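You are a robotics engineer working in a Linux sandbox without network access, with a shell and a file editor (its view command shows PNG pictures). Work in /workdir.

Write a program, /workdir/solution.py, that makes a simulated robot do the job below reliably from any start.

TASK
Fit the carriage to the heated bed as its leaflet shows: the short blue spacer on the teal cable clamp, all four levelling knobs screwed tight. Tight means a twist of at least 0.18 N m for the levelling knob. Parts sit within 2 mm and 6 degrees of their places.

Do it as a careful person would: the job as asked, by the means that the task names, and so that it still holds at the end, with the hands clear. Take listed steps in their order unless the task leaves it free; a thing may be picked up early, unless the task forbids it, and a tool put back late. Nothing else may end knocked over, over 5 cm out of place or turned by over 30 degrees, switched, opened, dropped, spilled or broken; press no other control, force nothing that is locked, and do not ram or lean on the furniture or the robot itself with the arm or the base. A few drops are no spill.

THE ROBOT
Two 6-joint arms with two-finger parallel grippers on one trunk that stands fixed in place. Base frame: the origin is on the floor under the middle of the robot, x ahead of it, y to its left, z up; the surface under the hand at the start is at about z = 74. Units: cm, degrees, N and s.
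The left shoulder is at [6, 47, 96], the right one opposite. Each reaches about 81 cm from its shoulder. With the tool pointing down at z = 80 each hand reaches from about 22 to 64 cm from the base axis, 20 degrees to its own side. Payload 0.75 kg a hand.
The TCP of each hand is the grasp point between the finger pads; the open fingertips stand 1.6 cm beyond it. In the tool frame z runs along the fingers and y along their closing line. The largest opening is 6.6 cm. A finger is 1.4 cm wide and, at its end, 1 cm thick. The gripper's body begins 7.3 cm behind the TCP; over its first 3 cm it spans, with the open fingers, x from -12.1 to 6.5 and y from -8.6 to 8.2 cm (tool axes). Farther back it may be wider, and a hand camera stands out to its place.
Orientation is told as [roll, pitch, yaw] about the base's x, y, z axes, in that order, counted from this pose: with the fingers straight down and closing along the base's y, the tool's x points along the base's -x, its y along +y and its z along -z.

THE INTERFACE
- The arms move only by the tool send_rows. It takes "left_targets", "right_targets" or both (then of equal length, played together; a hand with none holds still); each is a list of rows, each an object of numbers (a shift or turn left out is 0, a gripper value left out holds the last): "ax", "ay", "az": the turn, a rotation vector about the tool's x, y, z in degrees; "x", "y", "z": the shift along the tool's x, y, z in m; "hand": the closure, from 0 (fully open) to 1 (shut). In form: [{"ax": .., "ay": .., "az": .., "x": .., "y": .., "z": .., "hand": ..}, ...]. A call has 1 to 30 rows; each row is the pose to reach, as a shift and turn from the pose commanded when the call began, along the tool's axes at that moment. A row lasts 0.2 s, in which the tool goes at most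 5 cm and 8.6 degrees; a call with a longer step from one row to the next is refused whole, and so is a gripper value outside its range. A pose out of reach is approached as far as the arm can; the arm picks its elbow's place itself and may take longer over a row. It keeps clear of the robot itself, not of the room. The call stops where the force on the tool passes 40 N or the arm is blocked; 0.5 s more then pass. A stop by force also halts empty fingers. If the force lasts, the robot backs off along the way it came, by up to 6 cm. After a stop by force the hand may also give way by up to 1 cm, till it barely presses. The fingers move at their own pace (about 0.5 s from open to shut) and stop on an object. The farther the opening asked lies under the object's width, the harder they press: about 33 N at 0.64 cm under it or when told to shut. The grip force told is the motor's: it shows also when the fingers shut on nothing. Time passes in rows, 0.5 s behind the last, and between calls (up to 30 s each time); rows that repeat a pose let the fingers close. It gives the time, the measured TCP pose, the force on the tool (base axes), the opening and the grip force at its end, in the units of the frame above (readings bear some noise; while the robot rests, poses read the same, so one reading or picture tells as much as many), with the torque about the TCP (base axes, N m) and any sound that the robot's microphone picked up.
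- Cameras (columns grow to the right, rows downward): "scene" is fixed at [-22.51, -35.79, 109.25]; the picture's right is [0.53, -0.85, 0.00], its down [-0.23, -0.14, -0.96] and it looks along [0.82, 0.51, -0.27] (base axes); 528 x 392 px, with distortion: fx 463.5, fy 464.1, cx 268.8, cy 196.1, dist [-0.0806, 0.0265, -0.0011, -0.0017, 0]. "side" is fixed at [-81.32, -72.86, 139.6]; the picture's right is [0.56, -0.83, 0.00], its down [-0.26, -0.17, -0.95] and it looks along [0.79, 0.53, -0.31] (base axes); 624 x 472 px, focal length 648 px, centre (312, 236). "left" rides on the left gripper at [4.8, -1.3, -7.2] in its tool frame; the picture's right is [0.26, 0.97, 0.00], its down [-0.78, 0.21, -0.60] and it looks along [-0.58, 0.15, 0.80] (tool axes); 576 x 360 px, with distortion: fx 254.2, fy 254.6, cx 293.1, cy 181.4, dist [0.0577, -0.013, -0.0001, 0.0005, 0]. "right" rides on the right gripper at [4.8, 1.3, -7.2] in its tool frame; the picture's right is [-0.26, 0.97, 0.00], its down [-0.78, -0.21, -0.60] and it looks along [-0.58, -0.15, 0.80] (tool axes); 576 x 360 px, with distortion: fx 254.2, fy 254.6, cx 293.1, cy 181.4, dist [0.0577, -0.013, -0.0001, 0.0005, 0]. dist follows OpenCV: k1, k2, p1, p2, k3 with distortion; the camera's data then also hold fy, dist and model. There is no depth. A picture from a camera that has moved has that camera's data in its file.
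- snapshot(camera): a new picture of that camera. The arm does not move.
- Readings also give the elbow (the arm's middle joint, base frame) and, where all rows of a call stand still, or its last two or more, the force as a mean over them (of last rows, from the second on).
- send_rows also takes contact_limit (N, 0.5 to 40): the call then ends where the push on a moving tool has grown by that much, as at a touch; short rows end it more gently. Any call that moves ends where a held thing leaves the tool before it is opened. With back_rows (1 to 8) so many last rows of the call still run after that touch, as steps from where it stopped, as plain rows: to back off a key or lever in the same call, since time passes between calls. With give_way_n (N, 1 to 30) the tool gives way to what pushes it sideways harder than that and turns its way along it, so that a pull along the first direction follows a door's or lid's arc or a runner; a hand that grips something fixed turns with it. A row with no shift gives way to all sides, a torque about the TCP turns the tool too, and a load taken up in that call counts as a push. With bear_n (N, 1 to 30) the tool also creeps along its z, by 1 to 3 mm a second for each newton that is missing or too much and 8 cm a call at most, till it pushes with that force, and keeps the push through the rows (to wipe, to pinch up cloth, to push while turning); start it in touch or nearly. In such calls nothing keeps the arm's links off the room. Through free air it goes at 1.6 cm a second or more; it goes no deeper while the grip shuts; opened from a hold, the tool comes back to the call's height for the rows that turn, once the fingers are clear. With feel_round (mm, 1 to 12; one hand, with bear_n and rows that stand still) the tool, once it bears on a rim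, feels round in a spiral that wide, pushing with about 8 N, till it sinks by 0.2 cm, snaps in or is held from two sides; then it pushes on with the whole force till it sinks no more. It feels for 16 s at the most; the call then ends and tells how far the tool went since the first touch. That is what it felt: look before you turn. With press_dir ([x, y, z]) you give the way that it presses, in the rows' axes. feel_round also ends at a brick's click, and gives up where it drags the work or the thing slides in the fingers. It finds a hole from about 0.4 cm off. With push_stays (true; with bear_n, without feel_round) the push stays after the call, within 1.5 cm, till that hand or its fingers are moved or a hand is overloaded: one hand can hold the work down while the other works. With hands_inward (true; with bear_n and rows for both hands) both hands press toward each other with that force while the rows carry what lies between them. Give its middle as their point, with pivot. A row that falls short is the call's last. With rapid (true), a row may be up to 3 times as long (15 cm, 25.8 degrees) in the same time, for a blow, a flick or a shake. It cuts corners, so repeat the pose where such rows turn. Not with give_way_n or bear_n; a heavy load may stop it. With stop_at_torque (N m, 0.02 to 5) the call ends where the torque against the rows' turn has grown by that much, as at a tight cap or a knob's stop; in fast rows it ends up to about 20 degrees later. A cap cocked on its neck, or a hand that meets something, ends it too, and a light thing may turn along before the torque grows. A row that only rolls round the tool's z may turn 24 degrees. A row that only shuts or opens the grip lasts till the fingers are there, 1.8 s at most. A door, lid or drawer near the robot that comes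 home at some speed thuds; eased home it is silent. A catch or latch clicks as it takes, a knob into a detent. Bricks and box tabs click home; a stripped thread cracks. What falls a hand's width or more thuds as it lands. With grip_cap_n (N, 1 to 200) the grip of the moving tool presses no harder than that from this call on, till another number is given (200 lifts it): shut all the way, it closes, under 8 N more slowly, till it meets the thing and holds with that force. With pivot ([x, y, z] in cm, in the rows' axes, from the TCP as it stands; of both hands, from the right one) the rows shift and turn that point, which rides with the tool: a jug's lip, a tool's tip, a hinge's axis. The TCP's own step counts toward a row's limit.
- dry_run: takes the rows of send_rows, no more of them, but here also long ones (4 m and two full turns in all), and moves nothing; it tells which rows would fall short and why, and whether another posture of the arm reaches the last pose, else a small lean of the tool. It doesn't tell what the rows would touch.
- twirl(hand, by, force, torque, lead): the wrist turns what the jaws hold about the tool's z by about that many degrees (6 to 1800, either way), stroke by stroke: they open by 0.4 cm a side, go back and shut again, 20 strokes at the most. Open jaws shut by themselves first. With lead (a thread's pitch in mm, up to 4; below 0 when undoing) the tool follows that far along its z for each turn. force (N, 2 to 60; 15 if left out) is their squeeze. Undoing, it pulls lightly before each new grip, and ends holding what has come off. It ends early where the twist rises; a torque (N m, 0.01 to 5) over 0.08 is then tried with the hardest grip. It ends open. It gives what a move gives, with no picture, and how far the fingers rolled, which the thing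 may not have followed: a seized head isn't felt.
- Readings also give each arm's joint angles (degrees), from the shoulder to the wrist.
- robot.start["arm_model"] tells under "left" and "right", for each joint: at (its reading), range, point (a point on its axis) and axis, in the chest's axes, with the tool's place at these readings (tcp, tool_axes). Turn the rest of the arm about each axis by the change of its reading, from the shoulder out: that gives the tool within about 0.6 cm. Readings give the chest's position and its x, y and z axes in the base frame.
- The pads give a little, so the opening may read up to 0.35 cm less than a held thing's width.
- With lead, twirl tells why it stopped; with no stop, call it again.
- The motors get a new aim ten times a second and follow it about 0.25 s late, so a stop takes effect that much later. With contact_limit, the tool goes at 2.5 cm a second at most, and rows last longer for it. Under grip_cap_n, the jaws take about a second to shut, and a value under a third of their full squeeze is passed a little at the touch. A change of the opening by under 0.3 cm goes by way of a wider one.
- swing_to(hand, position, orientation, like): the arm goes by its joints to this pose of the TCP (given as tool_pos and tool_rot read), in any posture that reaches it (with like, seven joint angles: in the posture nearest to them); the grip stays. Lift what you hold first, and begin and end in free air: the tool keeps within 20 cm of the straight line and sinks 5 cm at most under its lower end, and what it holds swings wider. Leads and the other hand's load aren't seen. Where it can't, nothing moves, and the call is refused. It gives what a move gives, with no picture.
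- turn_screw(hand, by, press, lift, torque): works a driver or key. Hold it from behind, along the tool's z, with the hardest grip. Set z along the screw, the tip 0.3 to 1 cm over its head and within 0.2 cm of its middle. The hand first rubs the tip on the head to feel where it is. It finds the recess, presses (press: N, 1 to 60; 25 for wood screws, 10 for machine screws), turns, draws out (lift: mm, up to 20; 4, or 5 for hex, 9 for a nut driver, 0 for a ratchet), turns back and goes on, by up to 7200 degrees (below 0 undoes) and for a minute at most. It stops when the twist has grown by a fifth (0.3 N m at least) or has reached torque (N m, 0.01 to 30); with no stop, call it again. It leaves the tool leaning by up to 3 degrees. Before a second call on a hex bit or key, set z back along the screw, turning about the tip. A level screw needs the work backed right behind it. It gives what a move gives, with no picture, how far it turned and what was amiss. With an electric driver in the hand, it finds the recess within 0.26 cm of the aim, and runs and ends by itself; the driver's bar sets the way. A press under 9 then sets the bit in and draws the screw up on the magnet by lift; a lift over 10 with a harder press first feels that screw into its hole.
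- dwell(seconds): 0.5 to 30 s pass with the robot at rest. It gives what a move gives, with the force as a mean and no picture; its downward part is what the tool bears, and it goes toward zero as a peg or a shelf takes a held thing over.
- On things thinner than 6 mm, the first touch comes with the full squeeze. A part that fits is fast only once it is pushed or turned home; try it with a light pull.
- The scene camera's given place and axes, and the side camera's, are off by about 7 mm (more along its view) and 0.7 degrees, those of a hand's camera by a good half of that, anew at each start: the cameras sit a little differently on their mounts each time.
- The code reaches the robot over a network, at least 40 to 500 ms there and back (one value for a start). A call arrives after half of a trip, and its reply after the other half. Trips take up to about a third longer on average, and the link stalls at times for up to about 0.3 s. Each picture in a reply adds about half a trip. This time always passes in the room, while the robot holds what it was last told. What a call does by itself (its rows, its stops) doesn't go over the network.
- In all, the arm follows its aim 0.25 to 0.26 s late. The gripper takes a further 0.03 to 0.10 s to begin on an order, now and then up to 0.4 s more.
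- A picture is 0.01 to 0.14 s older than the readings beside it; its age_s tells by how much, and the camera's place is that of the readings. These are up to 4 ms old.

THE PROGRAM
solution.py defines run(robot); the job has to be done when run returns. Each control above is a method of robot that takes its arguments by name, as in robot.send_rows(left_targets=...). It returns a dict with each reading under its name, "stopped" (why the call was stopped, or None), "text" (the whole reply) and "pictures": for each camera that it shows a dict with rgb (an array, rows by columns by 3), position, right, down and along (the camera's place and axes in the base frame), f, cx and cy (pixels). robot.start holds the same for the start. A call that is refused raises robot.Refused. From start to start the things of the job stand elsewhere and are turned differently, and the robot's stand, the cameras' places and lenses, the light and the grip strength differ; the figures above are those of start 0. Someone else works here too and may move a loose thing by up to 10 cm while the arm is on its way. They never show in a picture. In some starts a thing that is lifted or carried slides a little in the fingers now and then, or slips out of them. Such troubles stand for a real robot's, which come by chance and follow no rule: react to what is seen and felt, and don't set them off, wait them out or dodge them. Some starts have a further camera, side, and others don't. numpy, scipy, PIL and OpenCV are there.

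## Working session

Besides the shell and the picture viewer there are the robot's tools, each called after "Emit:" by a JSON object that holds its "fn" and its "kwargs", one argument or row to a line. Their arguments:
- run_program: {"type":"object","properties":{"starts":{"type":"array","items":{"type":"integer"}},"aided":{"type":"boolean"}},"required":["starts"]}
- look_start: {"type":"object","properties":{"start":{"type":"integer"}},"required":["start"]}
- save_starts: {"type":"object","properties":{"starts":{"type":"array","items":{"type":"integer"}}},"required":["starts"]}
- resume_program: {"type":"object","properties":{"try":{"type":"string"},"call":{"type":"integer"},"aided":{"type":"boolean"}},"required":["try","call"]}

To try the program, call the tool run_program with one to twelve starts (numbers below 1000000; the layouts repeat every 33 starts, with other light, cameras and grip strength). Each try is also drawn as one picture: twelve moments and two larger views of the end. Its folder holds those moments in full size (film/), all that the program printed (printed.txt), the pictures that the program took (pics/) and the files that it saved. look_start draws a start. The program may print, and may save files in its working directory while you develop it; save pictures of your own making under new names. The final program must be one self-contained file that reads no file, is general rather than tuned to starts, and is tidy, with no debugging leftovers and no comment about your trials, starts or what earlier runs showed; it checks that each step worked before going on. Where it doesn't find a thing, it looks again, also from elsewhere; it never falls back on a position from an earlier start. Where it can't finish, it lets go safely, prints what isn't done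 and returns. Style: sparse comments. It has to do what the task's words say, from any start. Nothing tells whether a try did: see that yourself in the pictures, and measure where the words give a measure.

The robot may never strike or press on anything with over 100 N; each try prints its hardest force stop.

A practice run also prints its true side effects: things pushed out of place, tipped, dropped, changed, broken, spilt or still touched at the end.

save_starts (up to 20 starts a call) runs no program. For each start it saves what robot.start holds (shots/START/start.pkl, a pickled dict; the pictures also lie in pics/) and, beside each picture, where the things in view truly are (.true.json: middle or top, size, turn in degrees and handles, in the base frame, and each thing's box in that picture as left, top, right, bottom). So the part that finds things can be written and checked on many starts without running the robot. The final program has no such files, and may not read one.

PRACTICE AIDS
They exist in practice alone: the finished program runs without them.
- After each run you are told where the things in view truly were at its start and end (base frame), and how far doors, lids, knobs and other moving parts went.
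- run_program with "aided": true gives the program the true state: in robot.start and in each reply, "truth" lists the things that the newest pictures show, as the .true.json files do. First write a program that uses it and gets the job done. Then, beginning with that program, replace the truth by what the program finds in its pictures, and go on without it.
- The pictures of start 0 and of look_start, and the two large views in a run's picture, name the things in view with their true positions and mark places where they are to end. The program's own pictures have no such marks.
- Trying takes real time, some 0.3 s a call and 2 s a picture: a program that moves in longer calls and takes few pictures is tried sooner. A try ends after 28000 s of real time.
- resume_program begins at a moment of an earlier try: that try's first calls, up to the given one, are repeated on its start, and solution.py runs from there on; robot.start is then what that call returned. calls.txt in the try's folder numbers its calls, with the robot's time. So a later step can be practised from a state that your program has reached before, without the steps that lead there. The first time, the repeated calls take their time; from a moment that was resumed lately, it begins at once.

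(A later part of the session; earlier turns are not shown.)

```bash
cd /workdir && sed -n 430,980p solution.py
```

```text
    return inverse(T @ pose((np.mean(x), np.mean(y), top))), np.array([np.ptp(x), np.ptp(y)]) / 2, rounding


def leaned(lean):
    """The tool's axes on an upright part; a positive lean lowers the camera's side."""
    return TOOL_DOWN @ turn((0, 1, 0), -lean)


def lean_of(held):
    return np.arctan2(-held[0, 2], -held[2, 2]) / DEG


class Spacer:
    """A round part. Its frame sits at its middle, with z along its bore."""

    PLAY = spread([0.25, 0.04, 0.25], [1, 5, 1])  # between the pads
    SPINS = range(0, 360, 15)
    LEANS = (0, 10, -10, 18, -18, 26, -26, 32, -32, 38, -40, 44, 50, -50, 58, -58, 66, 122, -122, 130, -130)

    def __init__(self, name, radius, height, seat, hue, hue_width):
        self.name, self.radius, self.height, self.seat = name, radius, height, seat
        self.hue, self.hue_width = hue, hue_width
        self.width, self.opening = 2 * radius, 2 * radius + 1.6
        self.hulls = [np.concatenate([circle(s * height / 2 * UP, radius, None, 12).points for s in (-1, 1)])]

    def rise(self, axis):
        """Height of the middle above the lowest point."""
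        return self.height / 2 * abs(axis[2]) + self.radius * norm(axis[:2])

    def blocks(self, T):
        radius = self.radius + 0.3 * norm(T[:2, 2])
        return [block(pose(T[:3, 3]), (0, 0), (0, 0), self.rise(T[:3, 2]), radius)]

    def grip(self, lean, tilt):
        """Where the part's middle is to lie in the frame of a tool that is `tilt` off the vertical."""
        depth = (self.height / 2 - 0.27 - 0.65 * np.sin(tilt * DEG)) / np.cos(tilt * DEG)
        return np.array([TIP_X, 0, TIP - min(depth, 0.6)])

    def settled(self, T):
        """The pose as it must be at rest, with a level y axis."""
        axis = T[:3, 2] * np.sign(T[2, 2])
        slope = 0 if axis[2] > 0.85 else 90 if axis[2] < 0.3 else between(axis, UP)
        return pose(T[:3, 3], turn(UP, heading(axis) * (slope > 0)) @ turn((0, 1, 0), slope))

    def squared(self, held):
        """The pose in the tool's frame as the pads square it."""
        return pose(held[:3, 3], leaned(wrap(lean_of(held), 180)).T)

    def postures(self):
        return [np.eye(3)] + [turn(UP, a) @ turn((0, 1, 0), 90) for a in range(0, 180, 30)]

    def tint(self, rgb):
        hsv = cv2.cvtColor(np.float32(rgb).reshape(-1, 1, 3), cv2.COLOR_RGB2HSV) if rgb.size else rgb
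        hue, saturation, value = np.moveaxis(hsv.reshape(rgb.shape), -1, 0)
        near = ramp(np.abs(wrap(hue - self.hue)), self.hue_width + 3, self.hue_width)
        return near * ramp(saturation, 0.42, 0.52) * ramp(value, 25, 45)

    def spots(self, view, locate):
        """Places of the patches with this part's colour and about its size; `locate` maps pixels to places."""
        mask = np.uint8(self.tint(view.smooth) * view.free > 0.5)
        _, _, stats, centres = cv2.connectedComponentsWithStats(mask)
        if len(centres) < 2:
            return []
        points = locate(centres[1:])
        depth = carry(inverse(view.camera), points)[:, 2]
        size = stats[1:, 4] * (depth / view.focal[0]) ** 2 / (self.radius * (2 * self.radius + self.height))
        return list(points[(size > 0.4) & (size < 2.4) & (stats[1:, 4] > 12)])

    def outer_test(self, inside, outside):
        return self.tint(inside) * (1 - self.tint(outside))

    def face_test(self, inside, outside):
        return self.tint(inside) * np.maximum(1 - self.tint(outside), darker(outside, inside))

    def bore_test(self, inside, outside):
        return self.tint(inside) * darker(outside, inside)

    def model(self, eye, reach):
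        top = np.copysign(self.height / 2, eye[2])
        rim, foot = (circle(z * UP, self.radius, self.outer_test, 36) for z in (top, -top))
        edges = [rim.only(facing(rim, eye) != (abs(eye[2]) > abs(top))), foot.only(facing(foot, eye))]
        if abs(eye[2]) > 0.5 * norm(eye) and reach < 5:
            edges.append(circle(top * UP, 0.26, self.bore_test, 16, inward=True))
        aside = np.arccos(min(1, self.radius / max(norm(eye[:2]), 1e-6))) / DEG
        outs = [level(heading(eye) + s * aside) for s in (-1, 1) if aside > 65]
        return edges + [segment(self.radius * o + top * UP, self.radius * o - top * UP, o, self.outer_test, 0.2)
                        for o in outs]

    def fit(self, view, frame, guess, doubt):
        return Fit(view, frame, self.model, guess, doubt, (12, 8, 5, 3, 2, 2))


class Knob(Spacer):
    TEETH = 14

    def grip(self, lean, tilt):
        return super().grip(lean, tilt) * (lean != 0, 1, 1) + (0, 0, 0.1)

    def settled(self, T):
        slope = between(T[:3, 2], UP)
        slope *= slope > 6
        return pose(T[:3, 3], turn(UP, heading(T[:3, 2]) * (slope > 0)) @ turn((0, 1, 0), slope))

    def postures(self):
        return [np.eye(3)] + [turn(level(a), 28) for a in range(0, 360, 90)]

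    def teeth(self, radius, phase):
        angles = (np.arange(self.TEETH)[:, None] + phase + (-0.09, 0.09)).ravel() * 360 / self.TEETH
        out = np.array([level(a) for a in angles])
        return Edges(radius * out + self.height / 2 * UP, np.cross(UP, out), out, self.face_test)

    def flanks(self):
        sides = np.tile([-1, 1], self.TEETH)
        out = np.array([level(a) for a in (np.arange(2 * self.TEETH) // 2 + 0.25 * sides) * 360 / self.TEETH])
        ahead = np.cross(UP, out) * sides[:, None]
        return Edges(1.9 * out + self.height / 2 * UP, out - 0.7 * ahead, ahead + 0.7 * out, self.face_test)

    def model(self, eye, reach):
        top = self.height / 2
        ring = circle(top * UP, 0.41, self.outer_test, 20, inward=True)
        if reach > 3:
            rim, foot = (circle(z * UP, r, self.outer_test, 42) for z, r in ((top, 1.9), (top - 1.1, 1.95)))
            return [rim.only(~facing(rim, eye)), foot.only(facing(foot, eye)), ring]
        return [self.teeth(2.0, 0), self.teeth(1.8, 0.5), self.flanks(), ring]

    def fit(self, view, frame, guess, doubt):
        rough = Fit(view, frame, self.model, guess, doubt, (18, 12, 8, 5, 4))
        doubt = 4 * rough.doubt * np.outer(*[np.arange(6) < 5] * 2) + spread(0.1, [2, 2, 5])
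        spins = [pose(rotation=turn(UP, k * 120 / self.TEETH)) for k in range(3)]
        return max((Fit(view, frame, self.model, rough.pose @ spin, doubt, (3, 2, 2)) for spin in spins),
                   key=lambda fit: fit.share)


ARM_HALF, SPINE_HALF = 1.1, 2.5
BLOCK = np.array([2.15, 1.38, 0.9])


def metal_test(inside, outside):
    (ri, _, bi), (ro, _, bo) = shares(inside), shares(outside)
    plain = ramp(np.abs(ri - bi), 0.075, 0.05) * ramp(inside.sum(-1), 150, 220)
    return plain * np.maximum(ramp((ro - bo) - (ri - bi), 0.015, 0.04), darker(outside, inside))


def side_test(inside, outside):
    return ramp(inside.sum(-1), 100, 160)


def block_test(inside, outside):
    return darker(inside, outside) * ramp(inside.sum(-1), 380, 300)


def carriage_cover(margin):
    def covered(p):
        x, y = np.abs(p.T)
        arm = np.hypot(x - 6, np.maximum(y - 7.2, 0)) < ARM_HALF + margin
        return arm | ((x < 6) & (y < SPINE_HALF + margin))
    return covered


def block_covers(middle):
    return [(middle + z * BLOCK[2], box_cover(-2.45, 2.45, -1.65, 1.65)) for z in (-0.4, 0.2, 1)]


def carriage_model(middle, drop=0.0):
    """The carriage's edges, with the middle of its belt block at the given height.

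    A side that shows has two edges; wide searches expect the one `drop` below the top.
    """
    lines, deck = [], (middle - BLOCK[2]) * UP
    for screw in SCREWS:
        flip = np.sign(screw)
        lines += [segment(flip * a + deck, flip * b + deck, flip * out, metal_test, 0.35) for a, b, out in (
            ((6 + ARM_HALF, 0, 0), (6 + ARM_HALF, 7.2, 0), (1, 0, 0)),
            ((6 - ARM_HALF, SPINE_HALF + 0.5, 0), (6 - ARM_HALF, 7.2, 0), (-1, 0, 0)),
            ((0, SPINE_HALF, 0), (5.5 - ARM_HALF, SPINE_HALF, 0), (0, 1, 0)))]
        end = circle(screw + deck, ARM_HALF, metal_test, 20)
        lines.append(end.only(end.out[:, 1] * flip[1] > 0))
    plate = joined(lines)
    top = rectangle(-BLOCK[0], BLOCK[0], -BLOCK[1], BLOCK[1], middle + BLOCK[2], block_test, 0.3)

    def model(eye, reach):
        edges = [outline(plate, eye, drop)]
        if reach <= 3:
            near = plate.only(facing(plate, eye))
            edges = [outline(plate, eye, DECK - SPACER_TOP), Edges(near.points, near.along, near.out, side_test)]
        return [unhidden(e, eye, block_covers(middle)) for e in edges] + [top.only(~facing(top, eye))]

    return model


def assembled_model():
    deck = [(z, carriage_cover(0.25)) for z in (SPACER_TOP, DECK)]
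    bed, carriage = bed_model(deck + block_covers(DECK + BLOCK[2])), carriage_model(DECK + BLOCK[2])
    return lambda eye, reach: bed(eye, reach) + carriage(eye, reach)


class Carriage:
    """Held by its belt block, where its frame sits; x runs along the spine."""

    PLAY = spread([0.06, 0.25, 0.25], [4, 1, 1])
    SPINS, LEANS = (90, 270), (-34, -28, -20, -10, 0, 10, 20, 28, 35)
    SLABS = [((-7.1, -4.9), (-8.3, 8.3)), ((4.9, 7.1), (-8.3, 8.3)), ((-5.5, 5.5), (-SPINE_HALF, SPINE_HALF))]
    name, width, opening, height = "carriage", 2 * BLOCK[0], 6.2, 2 * BLOCK[2]
    grip = Spacer.grip

    def __init__(self):
        self.models = [carriage_model(0, drop) for drop in (0, DECK - SPACER_TOP)]
        faces = np.array([SPACER_TOP - DECK, 0]) - BLOCK[2]
        self.hulls = [grid(x, np.linspace(*y, 12), faces) for x, y in self.SLABS]
        self.hulls.append(grid(*np.outer(BLOCK, (-1, 1))))

    def blocks(self, T):
        slabs = [block(T, x, y, -BLOCK[2]) for x, y in self.SLABS]
        return slabs + [block(T, *np.outer(BLOCK[:2], (-1, 1)), BLOCK[2])]

    def settled(self, T):
        return T

    squared = settled

    def fit(self, view, frame, guess, doubt):
        fits = [Fit(view, frame, model, guess, doubt, (18, 12, 8, 5, 3, 2, 2)) for model in self.models]
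        return max(fits, key=lambda fit: fit.hits)

    def guesses(self, view, around):
        """Likely poses: a bright H with a dark block in its middle."""
        red, _, blue = shares(view.smooth)
        light = np.log(view.smooth.mean(2) + 20)
        layers = np.dstack([ramp(red - blue, 0.075, 0.045), light - np.median(light[view.free > 0])])
        x, y = np.abs(PATTERN_CELLS[:, :2].T)
        metal, halo = carriage_cover(0)(PATTERN_CELLS[:, :2]), carriage_cover(1.5)(PATTERN_CELLS[:, :2])
        dark = (x < BLOCK[0]) & (y < BLOCK[1])
        shape = metal / metal.sum() - (halo & ~metal) / (halo & ~metal).sum()
        bright = shape + (metal & ~dark) / (metal & ~dark).sum() * 0.5 - dark / dark.sum() * 0.5
        return matches(view, layers, (shape, bright), around, range(0, 180, 6))


TALL = Spacer("tall spacer", 0.775, 1.8, 0, 20.5, 5.5)
SHORT = Spacer("short spacer", 0.775, 1.2, CLAMP_TOP, 210, 15)
KNOB = Knob("levelling knob", 2.0, 1.5, DECK, 2, 10)
CARRIAGE = Carriage()
BARE, ASSEMBLED = bed_model(), assembled_model()
COUNTS = {TALL: 3, SHORT: 1, CARRIAGE: 1, KNOB: 4}


class Thing:
    def __init__(self, kind, T):
        self.kind, self.pose = kind, T
        self.range = 99  # how far off the picture was that gave the pose
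        self.tight = kind is not KNOB
        self.tries = 0

    @property
    def place(self):
        return self.pose[:3, 3]


# ---------------------------------------------------------------- the arms

FULL_GAP = 6.6
JOINTS = [0, 1, 3, 4, 5, 6]
APPROACH_WAY = np.array([1, 1, 1, 1, -1, 1])
SHOULDER = np.array([0, 1, 0, 0, 0, 0])
JOINT_TOLERANCE = np.array([0.025, 0.03, 0.04, 0.05, 0.05, 0.15])


class Trouble(Exception):
    """A step did not go as intended."""


class Chain:
    """Kinematics of one arm; joint angles are in degrees, counted as on the left arm."""

    def __init__(self, start, side):
        model = start["arm_model"][side]
        chest = np.array(start["chest position"])
        self.signs = np.ones(6) if side == "left" else np.array([-1, 1, 1, -1, 1, -1])
        self.home = np.array(model["at"])[JOINTS] * self.signs
        self.low, self.high = np.sort(np.array(model["range"])[JOINTS].T * self.signs, 0)
        self.points = np.array(model["point"])[JOINTS] + chest
        self.axes = unit(np.array(model["axis"])[JOINTS]) * self.signs[:, None]
        self.skews = [np.cross(np.eye(3), a) for a in self.axes]
        self.tool = pose(model["tcp"] + chest, np.transpose(model["tool_axes"]))
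        self.shoulder = self.points[1]

    def links(self, q):
        frames = [np.eye(4)]
        for K, point, angle in zip(self.skews, self.points, (q - self.home) * DEG):
            step = np.eye(4)
            step[:3, :3] += np.sin(angle) * K + (1 - np.cos(angle)) * K @ K
            step[:3, 3] = point - step[:3, :3] @ point
            frames.append(frames[-1] @ step)
        return frames[1:]

    def forward(self, q):
        return self.links(q)[-1] @ self.tool

    def jacobian(self, q):
        frames = self.links(q)
        tcp = (frames[-1] @ self.tool)[:3, 3]
        axes = np.array([F[:3, :3] @ a for F, a in zip(frames, self.axes)])
        points = np.array([carry(F, p) for F, p in zip(frames, self.points)])
        return np.r_[np.cross(axes, tcp - points).T, axes.T] * DEG

    def solve(self, T, q):
        """Joint angles for a pose, starting from q; None where there are none."""
        q = np.array(q, float)
        for _ in range(40):
            error = difference(T, self.forward(q))
            if np.abs(error).max() < 1e-5:
                q[5] = wrap(q[5])
                return q
            step = np.linalg.lstsq(self.jacobian(q), error, rcond=None)[0]
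            q += step * min(1, 30 / np.abs(step[:5]).max())
            q[2] = np.clip(q[2], 3, 175)
        return None

    def posture(self, T, margin=2.5):
        """Joint angles for a pose, with elbow and wrist well bent; None where it is out of reach."""
        bearing = heading(T[:3, 3] - 20 * T[:3, 2] - self.shoulder)
        q = self.solve(T, [-bearing, 25, 70, 0, 80, 0])
        if q is None or q[2] < 20 or q[4] < 18 or (q < self.low + margin).any() or (q > self.high - margin).any():
            return None
        return q

    def stretch(self, poses):
        return norm(poses[..., :3, 3] - 20 * poses[..., :3, 2] - self.shoulder)


class Slack:
    """How far each joint's command has to lead it: a sag, plus friction either way."""

    SCATTER = np.array([0.06, 0.13, 0.2, 0.13, 0.22, 0.18])

    def __init__(self):
        self.terms = np.array([[0, 0.12], [-0.65, 1.1], [0.05, 0.4], [0, 0.08], [-0.1, 0.3], [0, 0.15]])
        self.doubt = np.array([np.diag([s, 0.6 * s]) ** 2 for s in (0.15, 0.5, 0.3, 0.2, 0.25, 0.2)])

    def lead(self, way):
        return self.terms[:, 0] + way * self.terms[:, 1]

    def drift(self, amount):
        self.doubt += np.diag([1, 0.1]) * np.square(amount * self.SCATTER)[:, None, None]

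    def learn(self, way, lead, moved):
        error = lead - self.lead(way)
        for j in np.flatnonzero(way * moved > 0.25):
            h = np.array([1, way[j]])
            gain = self.doubt[j] @ h / (h @ self.doubt[j] @ h + self.SCATTER[j] ** 2)
            self.terms[j] += gain * np.clip(error[j], -1, 1)
            self.doubt[j] -= np.outer(gain, h @ self.doubt[j])
        self.terms[:, 1] = np.clip(self.terms[:, 1], 0.03, 2.0)


def told_pose(reply, side):
    spin = Rotation.from_euler("xyz", reply[side + "_tool_rot"], degrees=True).as_matrix()
    return pose(reply[side + "_tool_pos"], spin @ TOOL_DOWN)


def row(twist, gap):
    values = dict(zip(("x", "y", "z", "ax", "ay", "az"), map(float, twist * np.repeat([0.01, 1 / DEG], 3))))
    return values if gap is None else dict(values, hand=float(np.clip(1 - gap / FULL_GAP, 0, 1)))


class Arm:
    """One arm. Goals are true poses: joint errors and slack are made up for here."""

    def __init__(self, robot, side):
        self.robot, self.side = robot, side
        self.chain = Chain(robot.start, side)
        self.slack = Slack()
        self.errors = np.zeros(6)
        self.hand = inverse(nominal_mount(1 if side == "left" else -1))  # the tool, seen from its camera
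        self.gains = np.ones(3)
        self.q = self.last_seen = self.chain.home
        self.read(robot.start)
        self.aim, self.aimed = told_pose(robot.start, side), self.q
        self.unsure = True  # the commanded pose is known only roughly

    def read(self, reply):
        self.reply = reply
        self.gap = reply[self.side + "_finger_gap"]
        self.twist = reply[self.side + "_wrist_torque"][2]
        angles = np.array(reply[self.side + "_joint angles"])[JOINTS] * self.chain.signs
        self.q = self.joints(told_pose(reply, self.side), angles)

    def call(self, control, **arguments):
        try:
            self.read(control(**arguments))
        except self.robot.Refused as refusal:
            raise Trouble(f"a move was refused: {refusal}") from refusal

    def joints(self, told, near):
        q = self.chain.solve(told, near)
        return near if q is None else q

    @property
    def tool(self):
        return self.chain.forward(self.q + self.errors)

    def camera(self, q):
        return self.chain.forward(q + self.errors) @ inverse(self.hand)

    def snap(self):
        view = View(self.robot.snapshot(camera=self.side)["pictures"][self.side], self.gains)
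        view.arm, view.gap, view.q, view.camera = self, self.gap, self.q, self.camera(self.q)
        view.hide(self.hand, finger_hulls(self.gap))
        return view

    def bearing(self, point):
        return heading(point - self.chain.shoulder)

    def viewpoint(self, target, aside, back, height):
        """An upright tool pose within reach from which the camera faces the target."""
        place = target - back * level(self.bearing(target) + aside) + height * UP
        for _ in range(40):
            T = upright(place, heading(target - place))
            if self.chain.posture(T) is not None and self.chain.posture(T)[2] > 30:
                return T
            place = place - level(self.bearing(place))
        raise Trouble(f"the {self.side} arm can't look there")

    def raised(self, T, height):
        """A pose above T, drawn toward the shoulder where the arm would fall short."""
        high = shifted(T, height * UP)
        excess = self.chain.stretch(high) - max(self.chain.stretch(T), 58.5)
        return shifted(high, -1.1 * max(excess, 0) * level(self.bearing(high[:3, 3])))

    def path(self, start, goal, step):
        """Joint angles along a straight line; the wrist rolls evenly."""
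        end = self.chain.posture(goal)
        if end is None:
            raise Trouble(f"a pose is out of the {self.side} arm's reach")
        first = self.chain.forward(start)
        lean = between(first[:3, 2], goal[:3, 2])
        count = max(norm(goal[:3, 3] - first[:3, 3]), norm(difference(goal, first)[3:]) * 20,
                    abs(end[5] - start[5]) * 0.35, lean * 0.5) / step
        points, q = [], start
        for share in np.linspace(0, 1, int(count) + 2)[1:-1]:
            axis = first[:3, 2] + share * (goal[:3, 2] - first[:3, 2])
            now = self.chain.forward(q)[:3, :3]
            place = first[:3, 3] + share * (goal[:3, 3] - first[:3, 3])
            q = self.joints(pose(place, swing(now[:, 2], axis) @ now), q).copy()
            q[5] = start[5] + share * (end[5] - start[5])
            points.append(q)
        return points + [end]

    def route(self, goals, step):
        points = [self.q + self.errors]
        for goal in goals:
            points += self.path(points[-1], goal, step)
        return np.array(points[1:])

    def move(self, *goals, step=3.0, gap=None, rest=2):
        """Passes through the goals along straight lines."""
        before, held, way, aims = self.q, self.q, np.zeros(6), []
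        for q in self.route(goals, step) - self.errors:
            moving = np.abs(q - held) > JOINT_TOLERANCE
            way, held = np.where(moving, np.sign(q - held), way), np.where(moving, q, held)
            aims.append(held + self.slack.lead(way))
        self.send(aims + aims[-1:] * rest, gap)
        self.slack.drift(min(0.03 * np.abs(self.q - before)[1:3].sum(), 1.0))

    def lift(self, height):
        self.move(shifted(self.tool, height * UP), step=1.2)
        if self.unsure:
            self.reset()

    def approach(self, goal, drop=1.0, free=True, gap=None):
        """Comes down on a pose with every joint's slack taken up the same way."""
        end, above = (self.chain.posture(shifted(goal, h * UP)) for h in (0, drop))
        if end is None or above is None:
            raise Trouble(f"a pose is out of the {self.side} arm's reach")
        way = APPROACH_WAY
        above[[0, 3, 5]] = end[[0, 3, 5]]
        above[2] = min(above[2], end[2])
        back = above - way * [0.7, 0.8, 1.0, 1.3, 1.0, 1.3]
        first = back + self.slack.lead(-way)
        line = np.r_[np.linspace(back, above, 5), np.linspace(above, end, int(drop / 0.3) + 2)[1:], [end]]
        aims = np.r_[[first, first], line + self.slack.lead(way)] - self.errors
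        self.send([(self.aimed + aims[0]) / 2, *aims], gap)
        if free:
            self.slack.drift(0.3)
            self.slack.learn(way, self.aimed - self.q, way)
        return difference(self.tool, goal)

    def sink(self, depth):
        """Goes on straight down after an approach."""
        q = self.q + self.errors
        change = self.joints(shifted(self.tool, -depth * UP), q) - q
        steps = np.r_[np.linspace(0, 1, int(depth / 0.2) + 2)[1:], np.ones(4)]
        try:
            self.send(self.aimed + np.outer(steps, change))
        except Trouble:  # the joints' friction can pass for a hard touch
            self.ease(press=0.4)

    def seek(self):
        """Bears down and feels round till the held thing drops in."""
        down = [float(x) for x in self.aim[:3, :3].T @ -UP]
        if self.play([row(np.zeros(6), None)] * 3, self.aimed, self.aim, bear_n=4, feel_round=3, press_dir=down):
            self.reset()

    def reset(self):
        """Makes the measured pose the commanded one."""
        self.aimed, self.aim, self.unsure = self.q, told_pose(self.reply, self.side), False
        self.call(self.robot.swing_to, hand=self.side, position=self.reply[self.side + "_tool_pos"],
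                  orientation=self.reply[self.side + "_tool_rot"], like=self.reply[self.side + "_joint angles"])

    def ease(self, press=0.0):
        """Stays where it is and stops pushing, or bears down from the shoulder by `press` degrees."""
        if self.unsure:
            self.reset()
        self.send([self.q + self.slack.lead(np.sign(press) * SHOULDER) + press * SHOULDER] * 2)

    def send(self, aims, gap=None):
        """Commands a run of joint angles as rows."""
        poses, q, T = [], self.aimed, self.aim
        for aim in aims:
            error = difference(self.chain.forward(aim), T)
            count = int(max(norm(error[:3]) / 4.6, norm(error[3:]) / DEG / 8)) + 1
            poses += [(p, self.chain.forward(p)) for p in np.linspace(q, aim, count + 1)[1:]]
            q, T = poses[-1]
        while poses:
            batch, poses = poses[:20], poses[20:]
            if not self.play([row(to_twist(inverse(self.aim) @ T), gap) for _, T in batch], *batch[-1]):
                raise Trouble(f"the {self.side} arm was stopped: {self.reply['stopped']}")
            if np.abs(self.aimed - self.q)[:5].max() > 9:
                self.reset()
                raise Trouble(f"the {self.side} arm didn't follow")

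    def play(self, rows, aimed, aim, **options):
        self.call(self.robot.send_rows, **{self.side + "_targets": rows}, **options)
        if self.reply["stopped"]:
            aimed, aim, self.unsure = self.q, told_pose(self.reply, self.side), True
            self.slack.drift(1)
        self.aimed, self.aim = aimed, aim
        return not self.reply["stopped"]

    def roll(self, degrees, pace=23.5, **options):
        """Turns the wrist alone; False where that was stopped."""
        rows = [{"az": float(a)} for a in np.linspace(0, degrees, int(abs(degrees) / pace) + 2)[1:]]
        aim = self.aim @ pose(rotation=turn(UP, degrees))
        return self.play(rows, self.joints(aim, self.aimed - (0, 0, 0, 0, 0, degrees)), aim, **options)

    def rest(self):
        self.call(self.robot.dwell, seconds=0.5)

    def fingers(self, gap):
        self.send([self.aimed] * 2, gap)

    def holds(self, kind):
```

```bash
cd /workdir && sed -n 980,1470p solution.py
```

```text
    def holds(self, kind):
        return abs(self.gap - kind.width + 0.15) < 0.45


# ---------------------------------------------------------------- calibration

BOARD_COLOUR = np.array([160, 145, 118])
PLATE_HEIGHT = 75.3


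def fit_fingers(views, hand):
    """Where the tool is for its camera, from the fingers' outline against several backgrounds."""
    edges = finger_edges(views[0].gap)
    normal = edges.drawn(views[0], hand)[1]
    shifts = grid(*[np.arange(-1.3, 1.31, 0.1)] * 3)
    uv = views[0].project(carry(hand, edges.points + shifts[:, None]))
    score = 0
    for view in views:
        view.uncover()
        grey = view.smooth.mean(2)
        score += np.minimum(np.abs(sample(grey, uv + 2 * normal) - sample(grey, uv - 2 * normal)), 15).mean(1)
    guess = hand @ pose(shifts[score.argmax()])
    fits = [Fit(view, np.eye(4), lambda eye, reach: [edges], guess, spread(0.5, 0.4), (4, 3, 2, 2)) for view in views]
    return max(fits, key=lambda fit: fit.merit)


def colour_gains(views, points):
    """Gains that give the board, seen at most of these points, its usual colour."""
    pixels = [view.pixels(points) for view in views]
    colours = np.concatenate([sample(view.rgb, uv[view.sees(uv)]) for view, uv in zip(views, pixels)])
    if len(colours) < 30:
        return np.ones(3)
    red, _, blue = shares(colours)
    warm = colours[(red - blue > np.percentile(red - blue, 50)) & (red - blue < 0.25)]
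    return BOARD_COLOUR / np.median(warm, axis=0)


def fit_bed(view, model, guess, doubt):
    """The best of a few fits: the heater's tracks look alike a pitch apart."""
    blur = np.sqrt(doubt[0, 0] + doubt[1, 1] + 100 * doubt[5, 5]) * view.focal[0] / norm(guess[:3, 3])
    reaches = [r for r in (18, 12, 8, 5) if r < 3 * blur] + [4, 3, 2, 2]
    fits = []
    for shift in sorted(grid((0, -0.6, 0.6), (0, -TRACE_PITCH, TRACE_PITCH), [0]), key=norm):
        if shift @ np.linalg.solve(doubt[:3, :3], shift) < 9:
            fits.append(Fit(view, np.eye(4), model, guess, doubt, reaches, shift))
            if fits[-1].share > 0.8 or fits[0].count < 30:
                break
    return max(fits, key=lambda fit: fit.merit)


class Rig:
    """A Kalman filter over each arm's joint errors and camera mount, and the bed's pose."""

    def __init__(self, robot):
        self.left, self.right = self.arms = [Arm(robot, side) for side in ("left", "right")]
        self.bed = None
        self.model = BARE
        self.prior = np.zeros((30, 30))
        for first in (0, 12):
            self.prior[first:first + 6, first:first + 6] = np.diag([1.0, 1.0, 1.0, 3.0, 3.0, 3.0]) ** 2
        self.prior[24:, 24:] = spread([0, 0, 0.3], [0.1, 0.1, 0])
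        self.doubt = self.prior.copy()

    def first(self, arm):
        return 12 * self.arms.index(arm)

    def adjust_camera(self, arm, views):
        """Sets the arm's colour gains and camera mount from pictures of the board."""
        fit = fit_fingers(views, arm.hand)
        if fit.share < 1 - 0.025 * len(views):
            return False
        arm.hand, i = fit.pose, self.first(arm) + 6
        self.prior[i:i + 6, i:i + 6] = self.doubt[i:i + 6, i:i + 6] = fit.doubt + spread(0.02, 0.05)
        for view in views:
            view.hide(arm.hand, finger_hulls(view.gap))
            view.camera = arm.camera(view.q)
        arm.gains = colour_gains(views, grid(np.arange(36, 57), np.arange(-26, 38), [PLATE_HEIGHT]))
        for view in views:
            view.rgb *= np.float32(arm.gains)
        return True

    def loosen(self, shift, degrees):
        """The bed may have slid."""
        self.doubt[24:, 24:] += spread([shift, shift, 0], [0, 0, degrees])

    def _expect(self, view):
        arm = view.arm

        def seen(x):
            tool = arm.chain.forward(view.q + arm.errors + x[:6])
            return arm.hand @ from_twist(x[6:12]) @ inverse(tool) @ self.bed @ from_twist(x[12:])

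        now = seen(np.zeros(18))
        slope = np.zeros((6, 30))
        columns = np.r_[self.first(arm) + np.arange(12), 24:30]
        slope[:, columns] = np.transpose([to_twist(inverse(now) @ seen(d)) for d in 1e-4 * np.eye(18)]) / 1e-4
        return now, slope

    def refine(self, view, hits=28):
        """Learns from the bed in a picture; False where it is not seen as expected."""
        arm, i = view.arm, self.first(view.arm)
        wander = 0.015 + 0.003 * min(norm((view.q - arm.last_seen)[:3]), 30)
        self.doubt[i:i + 6, i:i + 6] += np.eye(6) * wander ** 2
        arm.last_seen = view.q
        now, slope = self._expect(view)
        doubt, jolted = self.doubt, self.doubt.copy()
        jolted[i:i + 6, i:i + 6] += np.eye(6) * 0.15 ** 2
        jolted[24:, 24:] += spread([0.7, 0.7, 0], [0, 0, 3])
        expected, wider = (slope @ d @ slope.T + spread(0.025, 0.1) for d in (doubt, jolted))
        fit = fit_bed(view, self.model, now, expected)
        if fit.count > 50 and (fit.share < 0.55 or fit.strays > 0.1 * fit.hits):
            other = fit_bed(view, self.model, now, wider)
            if other.merit > max(35, 1.15 * fit.merit):
                fit, doubt, expected = other, jolted, wider
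        if fit.hits < max(hits, 2.7 * fit.strays) or fit.share < 0.55:
            return False
        gain = doubt @ slope.T @ np.linalg.inv(expected)
        change = gain @ fit.twist
        self.doubt = doubt + np.diag(0.08 * change) ** 2 - gain @ (expected - fit.doubt) @ gain.T
        for each in self.arms:
            own = change[self.first(each):][:12]
            each.errors, each.hand = each.errors + own[:6], each.hand @ from_twist(own[6:])
        self.bed = self.bed @ from_twist(change[24:])
        view.camera = arm.camera(view.q)
        return True

    def relearn(self, views):
        """Goes over the first pictures again, now that the errors are roughly known."""
        self.doubt = self.prior.copy()
        self.loosen(1, 2)
        return sum(self.refine(view) for view in views)

    def locate(self, view):
        """Searches a picture for the bed."""
        known, doubt = self.bed, self.doubt.copy()
        if known is None:
            guesses = bed_guesses(view, view.on_level([view.centre * (1, 0.6)], PLATE_HEIGHT)[0], 0, 36)
        else:
            guesses = bed_guesses(view, known[:3, 3], heading(known[:, 0]), 15)
        for guess in guesses:
            self.bed = guess
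            self.loosen(3, 10)
            if self.refine(view, hits=100):
                return True
            self.bed, self.doubt = known, doubt.copy()
        return False


# ---------------------------------------------------------------- room to move

def gripper_points(gap):
    """Points on the fingers, the rail, the camera and the bracket opposite it."""
    points = []
    for z in (TIP, 0.7, -0.4, -2.0, -3.9):
        up = (TIP - z) / 5.5
        xs, ys = np.linspace(-0.31 - 1.4 * up, 1.09 + 0.9 * up, 3), gap / 2 + np.linspace(0, 1 + 1.5 * up, 3)
        points.append(grid(xs, np.r_[ys, -ys], [z]))
    return np.concatenate(points + [grid((-2.8, 0, 2.8), np.linspace(-8.8, 8.8, 11), [-7.0]),
                                    grid((4.5, 6.7), np.linspace(-2.8, 2.8, 5), [-6.8]),
                                    grid((-12.4, -10.5), (-2.6, -0.9, 0.9, 2.6), (-9.0, -13.0))])


def clearance(poses, points, blocks):
    """The least distance of the points from the blocks, at each pose; height counts threefold."""
    world = np.float32(points @ poses[:, :3, :3].transpose(0, 2, 1) + poses[:, None, :3, 3])
    least = np.full(len(poses), 9.0)
    for frame, half, rounding in blocks:
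        x, y, z = np.moveaxis(world @ np.float32(frame[:3, :3].T) + np.float32(frame[:3, 3]), -1, 0)
        x, y = np.abs(x) - half[0], np.abs(y) - half[1]
        aside = np.where((x > 0) & (y > 0), np.hypot(x, y), np.maximum(x, y)) - rounding
        least = np.minimum(least, np.maximum(aside, 3 * z).min(1))
    return least


def furniture(home, depth):
    """The robot's stand, and what surrounds the bed's first place; the leaflet stands behind `depth`."""
    leaflet = home @ pose((max(21.5, depth + 3.5), 0, -1.3), turn((0, 1, 0), -60))
    return [block(home, (-17, 60), (-80, 80), -1.3), block(home, (-13.5, 18.5), (-35, 35), -0.5),
            block(home, (-4, 9), (-24.7, -20.5), 0.5), block(leaflet, (0, 31), (-22, 22), 0),
            block(np.eye(4), (-20, 19), (-70, 70), 87.5)]


def bed_blocks(bed):
    return [block(bed, (-9, 9), (-9, 9), 0), block(bed, (4.8, 9.8), (6, 8.4), CLAMP_TOP),
            block(bed, (8.2, 9.8), (6.3, 8.1), 1.45)] + [
                block(bed @ pose(screw), (0, 0), (0, 0), SCREW_TOP, 0.6) for screw in SCREWS]


def slant(poses):
    return np.arccos(np.clip(-poses[..., 2, 2], -1, 1)) / DEG


def wrist_roll(arm, poses):
    outward = poses[:, :3, 3] - 20 * poses[:, :3, 2] - arm.chain.shoulder
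    return wrap(heading(poses[:, :3, 1].T) - 90 - heading(outward.T))


def strain(arm, poses, reach):
    """What speaks against each pose: a stretched arm, a slanted tool, a wrist near its stop."""
    stretch, roll = arm.chain.stretch(poses), np.abs(wrist_roll(arm, poses))
    cost = 6 * ramp(stretch, reach - 4, reach) ** 2 + (slant(poses) / 20) ** 2 + 3 * ramp(roll, 130, 165)
    return np.where((stretch > reach) | (roll > 165), np.inf, cost)


def squeeze(room):
    return np.where(room < 0.1, np.inf, 12 * ramp(room, 0.75, 0.1) ** 2)


def cheapest(arm, poses, costs):
    """Index of the cheapest pose that the arm can come down on with room to correct, or None."""
    for k in np.argsort(costs)[:np.isfinite(costs).sum()]:
        if all(arm.chain.posture(shifted(poses[k], h * UP), margin=4) is not None for h in (0, 6)):
            return k
    return None


def grasps(thing):
    """Tool poses on a thing, and the lean that each has to it."""
    poses, leans = [], []
    for lean in thing.kind.LEANS:
        for spin in thing.kind.SPINS:
            R = thing.pose[:3, :3] @ turn(UP, spin) @ leaned(lean)
            if slant(R) < 46:
                grip = thing.kind.grip(lean, slant(R))
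                poses += [pose(thing.place - R @ (grip + shallow * UP), R) for shallow in (0, 0.25)]
                leans += [lean, lean]
    return np.array(poses), np.array(leans)


def stances(kind, held, foot):
    """Poses that stand a held round part on a point, as upright as the hand can lean."""
    lean = lean_of(held)
    tilt = turn((0, 1, 0), lean - np.clip(lean, -32, 42))
    return np.array([pose(foot + kind.rise(tilt[:, 2]) * UP, turn(UP, yaw) @ tilt) for yaw in range(0, 360, 10)])


# ---------------------------------------------------------------- looking

STAGE = np.array([-4.9, 0, 0])
HOVER = 0.45
TABLE_MIDDLE = np.array([44, 3, PLATE_HEIGHT])
OVERVIEWS = ((50, 10, 21), (0, 10, 20), (-50, 10, 21), (0, 18, 26), (-90, 12, 24), (90, 12, 24))
PICK_REACH, WORK_REACH = 59.6, 58.8
ON_SCREWS = pose((DECK + BLOCK[2]) * UP)
LOOKOUTS = [(-9, 27), (4, 30), (16, 26), (14, 6), (-11, 7), (-11, -7), (14, -8), (3, -26)]
MORE_LOOKOUTS = [(26, 26), (-4, 38), (12, 38), (-14, 20), (0, 15), (0, 0), (0, -15), (-8, -32), (14, -32)]


def of(kind, things):
    return [thing for thing in things if thing.kind is kind]


class Bench:
    """What is known of the things on the table, and the moves that keep clear of them."""

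    def __init__(self, robot):
        self.rig = Rig(robot)
        self.home = None
        self.loose, self.fitted = [], []  # in the base frame; in the bed's frame
        self.mirages = []  # places where a likely patch proved to be no part
        self.surveyed = False
        self.held = None  # in the working tool's frame
        self.origin = None  # the held thing as it lay, and the tool's pose on it
        self.pending = None  # a part that may have reached its seat
        self.working = self.rig.right

    def blocks(self, but=None):
        parts = [b for t in self.loose if t is not but for b in t.kind.blocks(t.pose)]
        parts += [b for t in self.fitted if t is not but for b in t.kind.blocks(self.rig.bed @ t.pose)]
        depth = carry(inverse(self.home), but.place)[0] if but in self.loose else 0
        return furniture(self.home, depth) + bed_blocks(self.rig.bed) + parts

    def park(self, arm):
        place = np.array([32, np.copysign(34, arm.chain.shoulder[1]), 99])
        goal = upright(place, heading(TABLE_MIDDLE - place))
        if self.home is None:
            arm.move(goal, step=4, rest=0)
        else:
            self.travel(arm, goal, rest=0)

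    def use(self, arm):
        if self.working is not arm:
            self.park(self.working)
        self.working = arm

    def travel(self, arm, goal, gap=None, rest=2):
        """Goes up, across and down, at the lowest height that is clear."""
        points = gripper_points(arm.gap if gap is None else max(gap, arm.gap))
        if self.held:
            points = np.concatenate([points] + [carry(self.held.pose, hull) for hull in self.held.kind.hulls])
        blocks, ways = self.blocks(), []
        for height in self.rig.bed[2, 3] + np.array([7.5, 10, 13, 17, 23]):
            vias = [arm.raised(T, max(0, height - T[2, 3])) for T in (arm.tool, goal)]
            try:
                start = arm.route(vias[:1], 2)[-1]
                poses = np.array([arm.chain.forward(q) for q in arm.path(start, vias[1], 1.5)])
            except Trouble:
                continue
            ways.append((min(clearance(poses, points, blocks).min(), 2.5), -height, vias))
            if ways[-1][0] == 2.5:
                break
        if not ways:
            raise Trouble(f"the {arm.side} arm has no way there")
        vias = max(ways, key=lambda way: way[:2])[2]
        arm.move(*vias, goal, step=2.5 if self.held else 3.5, gap=gap, rest=rest)

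    def snap(self, arm, search=False):
        """A picture, which also brings the held thing and the rig up to date."""
        view = arm.snap()
        if self.held:
            self.refit_held(view)
        self.rig.model = ASSEMBLED if of(CARRIAGE, self.fitted) else BARE
        clear = self.masked(view)
        view.on_bed = self.rig.refine(clear) or search and self.rig.locate(clear)
        view.camera = clear.camera
        return view

    def masked(self, view):
        """A picture without the held thing and the round parts that are fitted."""
        view = copy.copy(view)
        if self.held:
            view.hide(view.arm.hand @ self.held.pose, self.held.kind.hulls)
        for thing in self.fitted:
            if thing.kind is not CARRIAGE:
                view.hide(inverse(view.camera) @ self.rig.bed @ thing.pose, thing.kind.hulls)
        return view

    def sight(self, arm):
        """Whether the bed is seen from here; tries again in case the arm was still settling."""
        if self.snap(arm).on_bed:
            return True
        arm.rest()
        return self.snap(arm).on_bed

    def refit_held(self, view):
        kind, best = self.held.kind, None
        for x, z, lean in ((0, 0, 0), (0, 0.5, 0), (0.5, 0.3, 0), (-0.5, 0.3, 0), (0, 0.2, 20), (0, 0.2, -20)):
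            guess = pose(self.held.place * (1, 0, 1) + (x, 0, z), turn((0, 1, 0), lean) @ self.held.pose[:3, :3])
            fit = kind.fit(view, view.arm.hand, guess, kind.PLAY)
            best = fit if best is None or fit.share > best.share else best
            if best.share > 0.78:
                break
        if not view.arm.holds(kind) or best.share < 0.35:
            raise Trouble(f"the {kind.name} isn't in the hand")
        self.held.pose = kind.squared(best.pose)

    def look(self, arm, target, aside, back, height, search=False):
        self.use(arm)
        goal = arm.viewpoint(target, aside, back, height)
        while clearance(goal[None], gripper_points(FULL_GAP), self.blocks())[0] < 1.5 and height < 25:
            height += 1.5
            goal = arm.viewpoint(target, aside, back, height)
        self.travel(arm, goal, gap=FULL_GAP)
        view = self.snap(arm, search)
        self.notice(view)
        return view

    def nearer(self, point):
        return min(self.rig.arms, key=lambda arm: norm(point - arm.chain.shoulder))

    def find_bed(self, arm):
        self.use(arm)
        for aside, back, height in ((0, 9, 14),) + OVERVIEWS:
            self.travel(arm, arm.viewpoint(self.rig.bed[:3, 3], aside, back, height))
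            if self.snap(arm, search=True).on_bed:
                return
        raise Trouble("the heated bed was lost from sight")

    def first_views(self, arm):
        """Pictures from high over the table, till they show the fingers and the bed."""
        arm.move(arm.viewpoint(TABLE_MIDDLE + (0, np.copysign(30, arm.chain.shoulder[1]), 0), 0, 10, 20), gap=FULL_GAP)
        views, adjusted = [arm.snap()], False
        for aside, back, height in OVERVIEWS:
            arm.move(arm.viewpoint(TABLE_MIDDLE, aside, back, height), gap=FULL_GAP)
            views.append(arm.snap())
            adjusted = adjusted or len(views) > 3 and self.rig.adjust_camera(arm, views)
            if adjusted and any(self.rig.locate(view) for view in views):
                return views
        raise Trouble("the heated bed wasn't found")

    def calibrate(self):
        views, rig = [], self.rig
        for arm in rig.arms:
            arm.reset()
        for arm in rig.arms:
            self.use(arm)
            views += self.first_views(arm)
            self.home = rig.bed
            for aside, back, height in ((-60, 9, 12), (0, 8, 10), (60, 9, 12)):
                views.append(self.look(arm, rig.bed[:3, 3], aside, back, height))
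        if rig.relearn(views) < 7:
            raise Trouble("the bed wasn't seen well enough to work from")
        self.home, self.loose = rig.bed, []
        for view in views:
            view.camera = view.arm.camera(view.q)
            self.notice(view)

    def plausible(self, kind, point):
        x, y, _ = carry(inverse(self.home), point)
        on_bed = carry(inverse(self.rig.bed), point)
        taken = [t.place for t in of(kind, self.fitted)] + [np.zeros(3)] * (kind is TALL)
        return (-18 < x < (33 if y > 19 else 22.5) and abs(y) < 46
                and all(norm((on_bed - place)[:2]) > 1.2 + kind.radius * any(place) for place in taken)
                and all(norm(point - place) > 1.5 for place in self.mirages))

    def resting(self, view, uv):
        """Where parts seen at these pixels would lie: on the fitted carriage, or else on the board."""
        low, high = (view.on_level(uv, self.rig.bed[2, 3] + z) for z in (0.2, DECK + KNOB.height / 2))
        on_deck = carriage_cover(1.0)(carry(inverse(self.rig.bed), high)[:, :2]) & bool(of(CARRIAGE, self.fitted))
        return np.where(on_deck[:, None], high, low)

    def notice(self, view):
        """Brings the list of loose round parts into line with a picture."""
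        view, eye = self.masked(view), view.camera[:3, 3]

        def agree(spot, thing):
            ray = unit(spot - eye)
            level_miss = (spot + ray * (thing.place[2] - spot[2]) / ray[2] - thing.place)[:2]
            return norm(level_miss) < 1.2 + 0.4 * thing.kind.radius + 0.02 * norm(spot - eye)

        for kind in (k for k in (TALL, SHORT, KNOB) if len(of(k, self.fitted)) < COUNTS[k]):
            spots = [p for p in kind.spots(view, lambda uv: self.resting(view, uv)) if norm(p - eye) < 48]
            for thing in of(kind, self.loose):
                in_view = view.sees(view.pixels(carry(thing.pose, kind.hulls[0] * 1.5))).all()
                if in_view and norm(thing.place - eye) < thing.range + 6 and not any(agree(p, thing) for p in spots):
                    self.loose.remove(thing)
            for spot in spots:
                near = [t for t in of(kind, self.loose) if agree(spot, t)]
                whole = view.sees(view.pixels(spot + kind.hulls[0])).all()
                if not near and self.plausible(kind, spot):
                    near = [Thing(kind, pose(spot))]
                    self.loose += near
                for thing in near[:1]:
                    if norm(spot - eye) + 15 * (not whole) < thing.range:
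                        thing.pose, thing.range = pose(spot), norm(spot - eye) + 15 * (not whole)

    def notice_carriage(self, view):
        around = view.on_level([view.centre * (1, 0.7)], self.home[2, 3] + 1.2)[0]
        fits = [CARRIAGE.fit(view, inverse(view.camera), shifted(guess, BLOCK[2] * UP), spread([1, 1, 0.6], 5))
                for guess in CARRIAGE.guesses(view, around)]
        fit = max(fits, key=lambda f: f.hits * f.share)
        if fit.hits > 50 and fit.share > 0.62:
            self.loose = [t for t in self.loose if t.kind is not CARRIAGE] + [Thing(CARRIAGE, fit.pose)]

    def missing(self, kind):
        return COUNTS[kind] - len(of(kind, self.loose + self.fitted))

    def survey(self, lookouts, wanted=None):
        """Looks over the table; with `wanted`, only till such a part is found."""
        targets = carry(self.home, [(x, y, 0) for x, y in lookouts])
        for target in sorted(targets, key=lambda p: self.nearer(p) is not self.working):
            view = self.look(self.nearer(target), target, 0, 10, 17)
            if self.missing(CARRIAGE) > 0 and (wanted is CARRIAGE or target[1] < self.home[1, 3] - 20):
                self.notice_carriage(view)
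            if of(wanted, self.loose):
                break
        self.surveyed = True

    def inspect(self, arm, thing):
        """Finds out from two close pictures how a thing lies."""
        kind = thing.kind
        back, height = (7, 11) if kind is CARRIAGE else (5.5, 6.5)
        views = [self.masked(self.look(arm, thing.place, aside, back, height)) for aside in (45, -45)]
        if thing not in self.loose:
            raise Trouble(f"the {kind.name} is no longer there")
        if kind is CARRIAGE:
            guesses = [thing.pose]
        else:
            guesses = [pose(sighted(kind, views, thing.place), R) for R in kind.postures()]
        results = []
        for guess in guesses:
            first = kind.fit(views[0], inverse(views[0].camera), guess, spread(0.3, [10, 10, 3]))
            second = kind.fit(views[1], inverse(views[1].camera), first.pose, first.doubt + spread(0.15, 2))
            results.append(((first.share + second.share) / 2, second))
        share, fit = max(results, key=lambda result: result[0])
        if share < 0.5:
            self.loose.remove(thing)
            self.mirages.append(thing.place)
            raise Trouble(f"what looked like a {kind.name} isn't one")
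        thing.pose, thing.range = kind.settled(fit.pose), 0


def sighted(kind, views, place):
    """Where the lines of sight to a part's patches meet."""
    weight, pull = 0.02 * np.eye(3), 0.02 * place
    for view in views:
        for spot in sorted(kind.spots(view, lambda uv: view.on_level(uv, place[2])), key=lambda p: norm(p - place))[:1]:
            if norm(spot - place) < 2.5:
                ray = unit(spot - view.camera[:3, 3])
                across = np.eye(3) - np.outer(ray, ray)
                weight, pull = weight + across, pull + across @ spot
```

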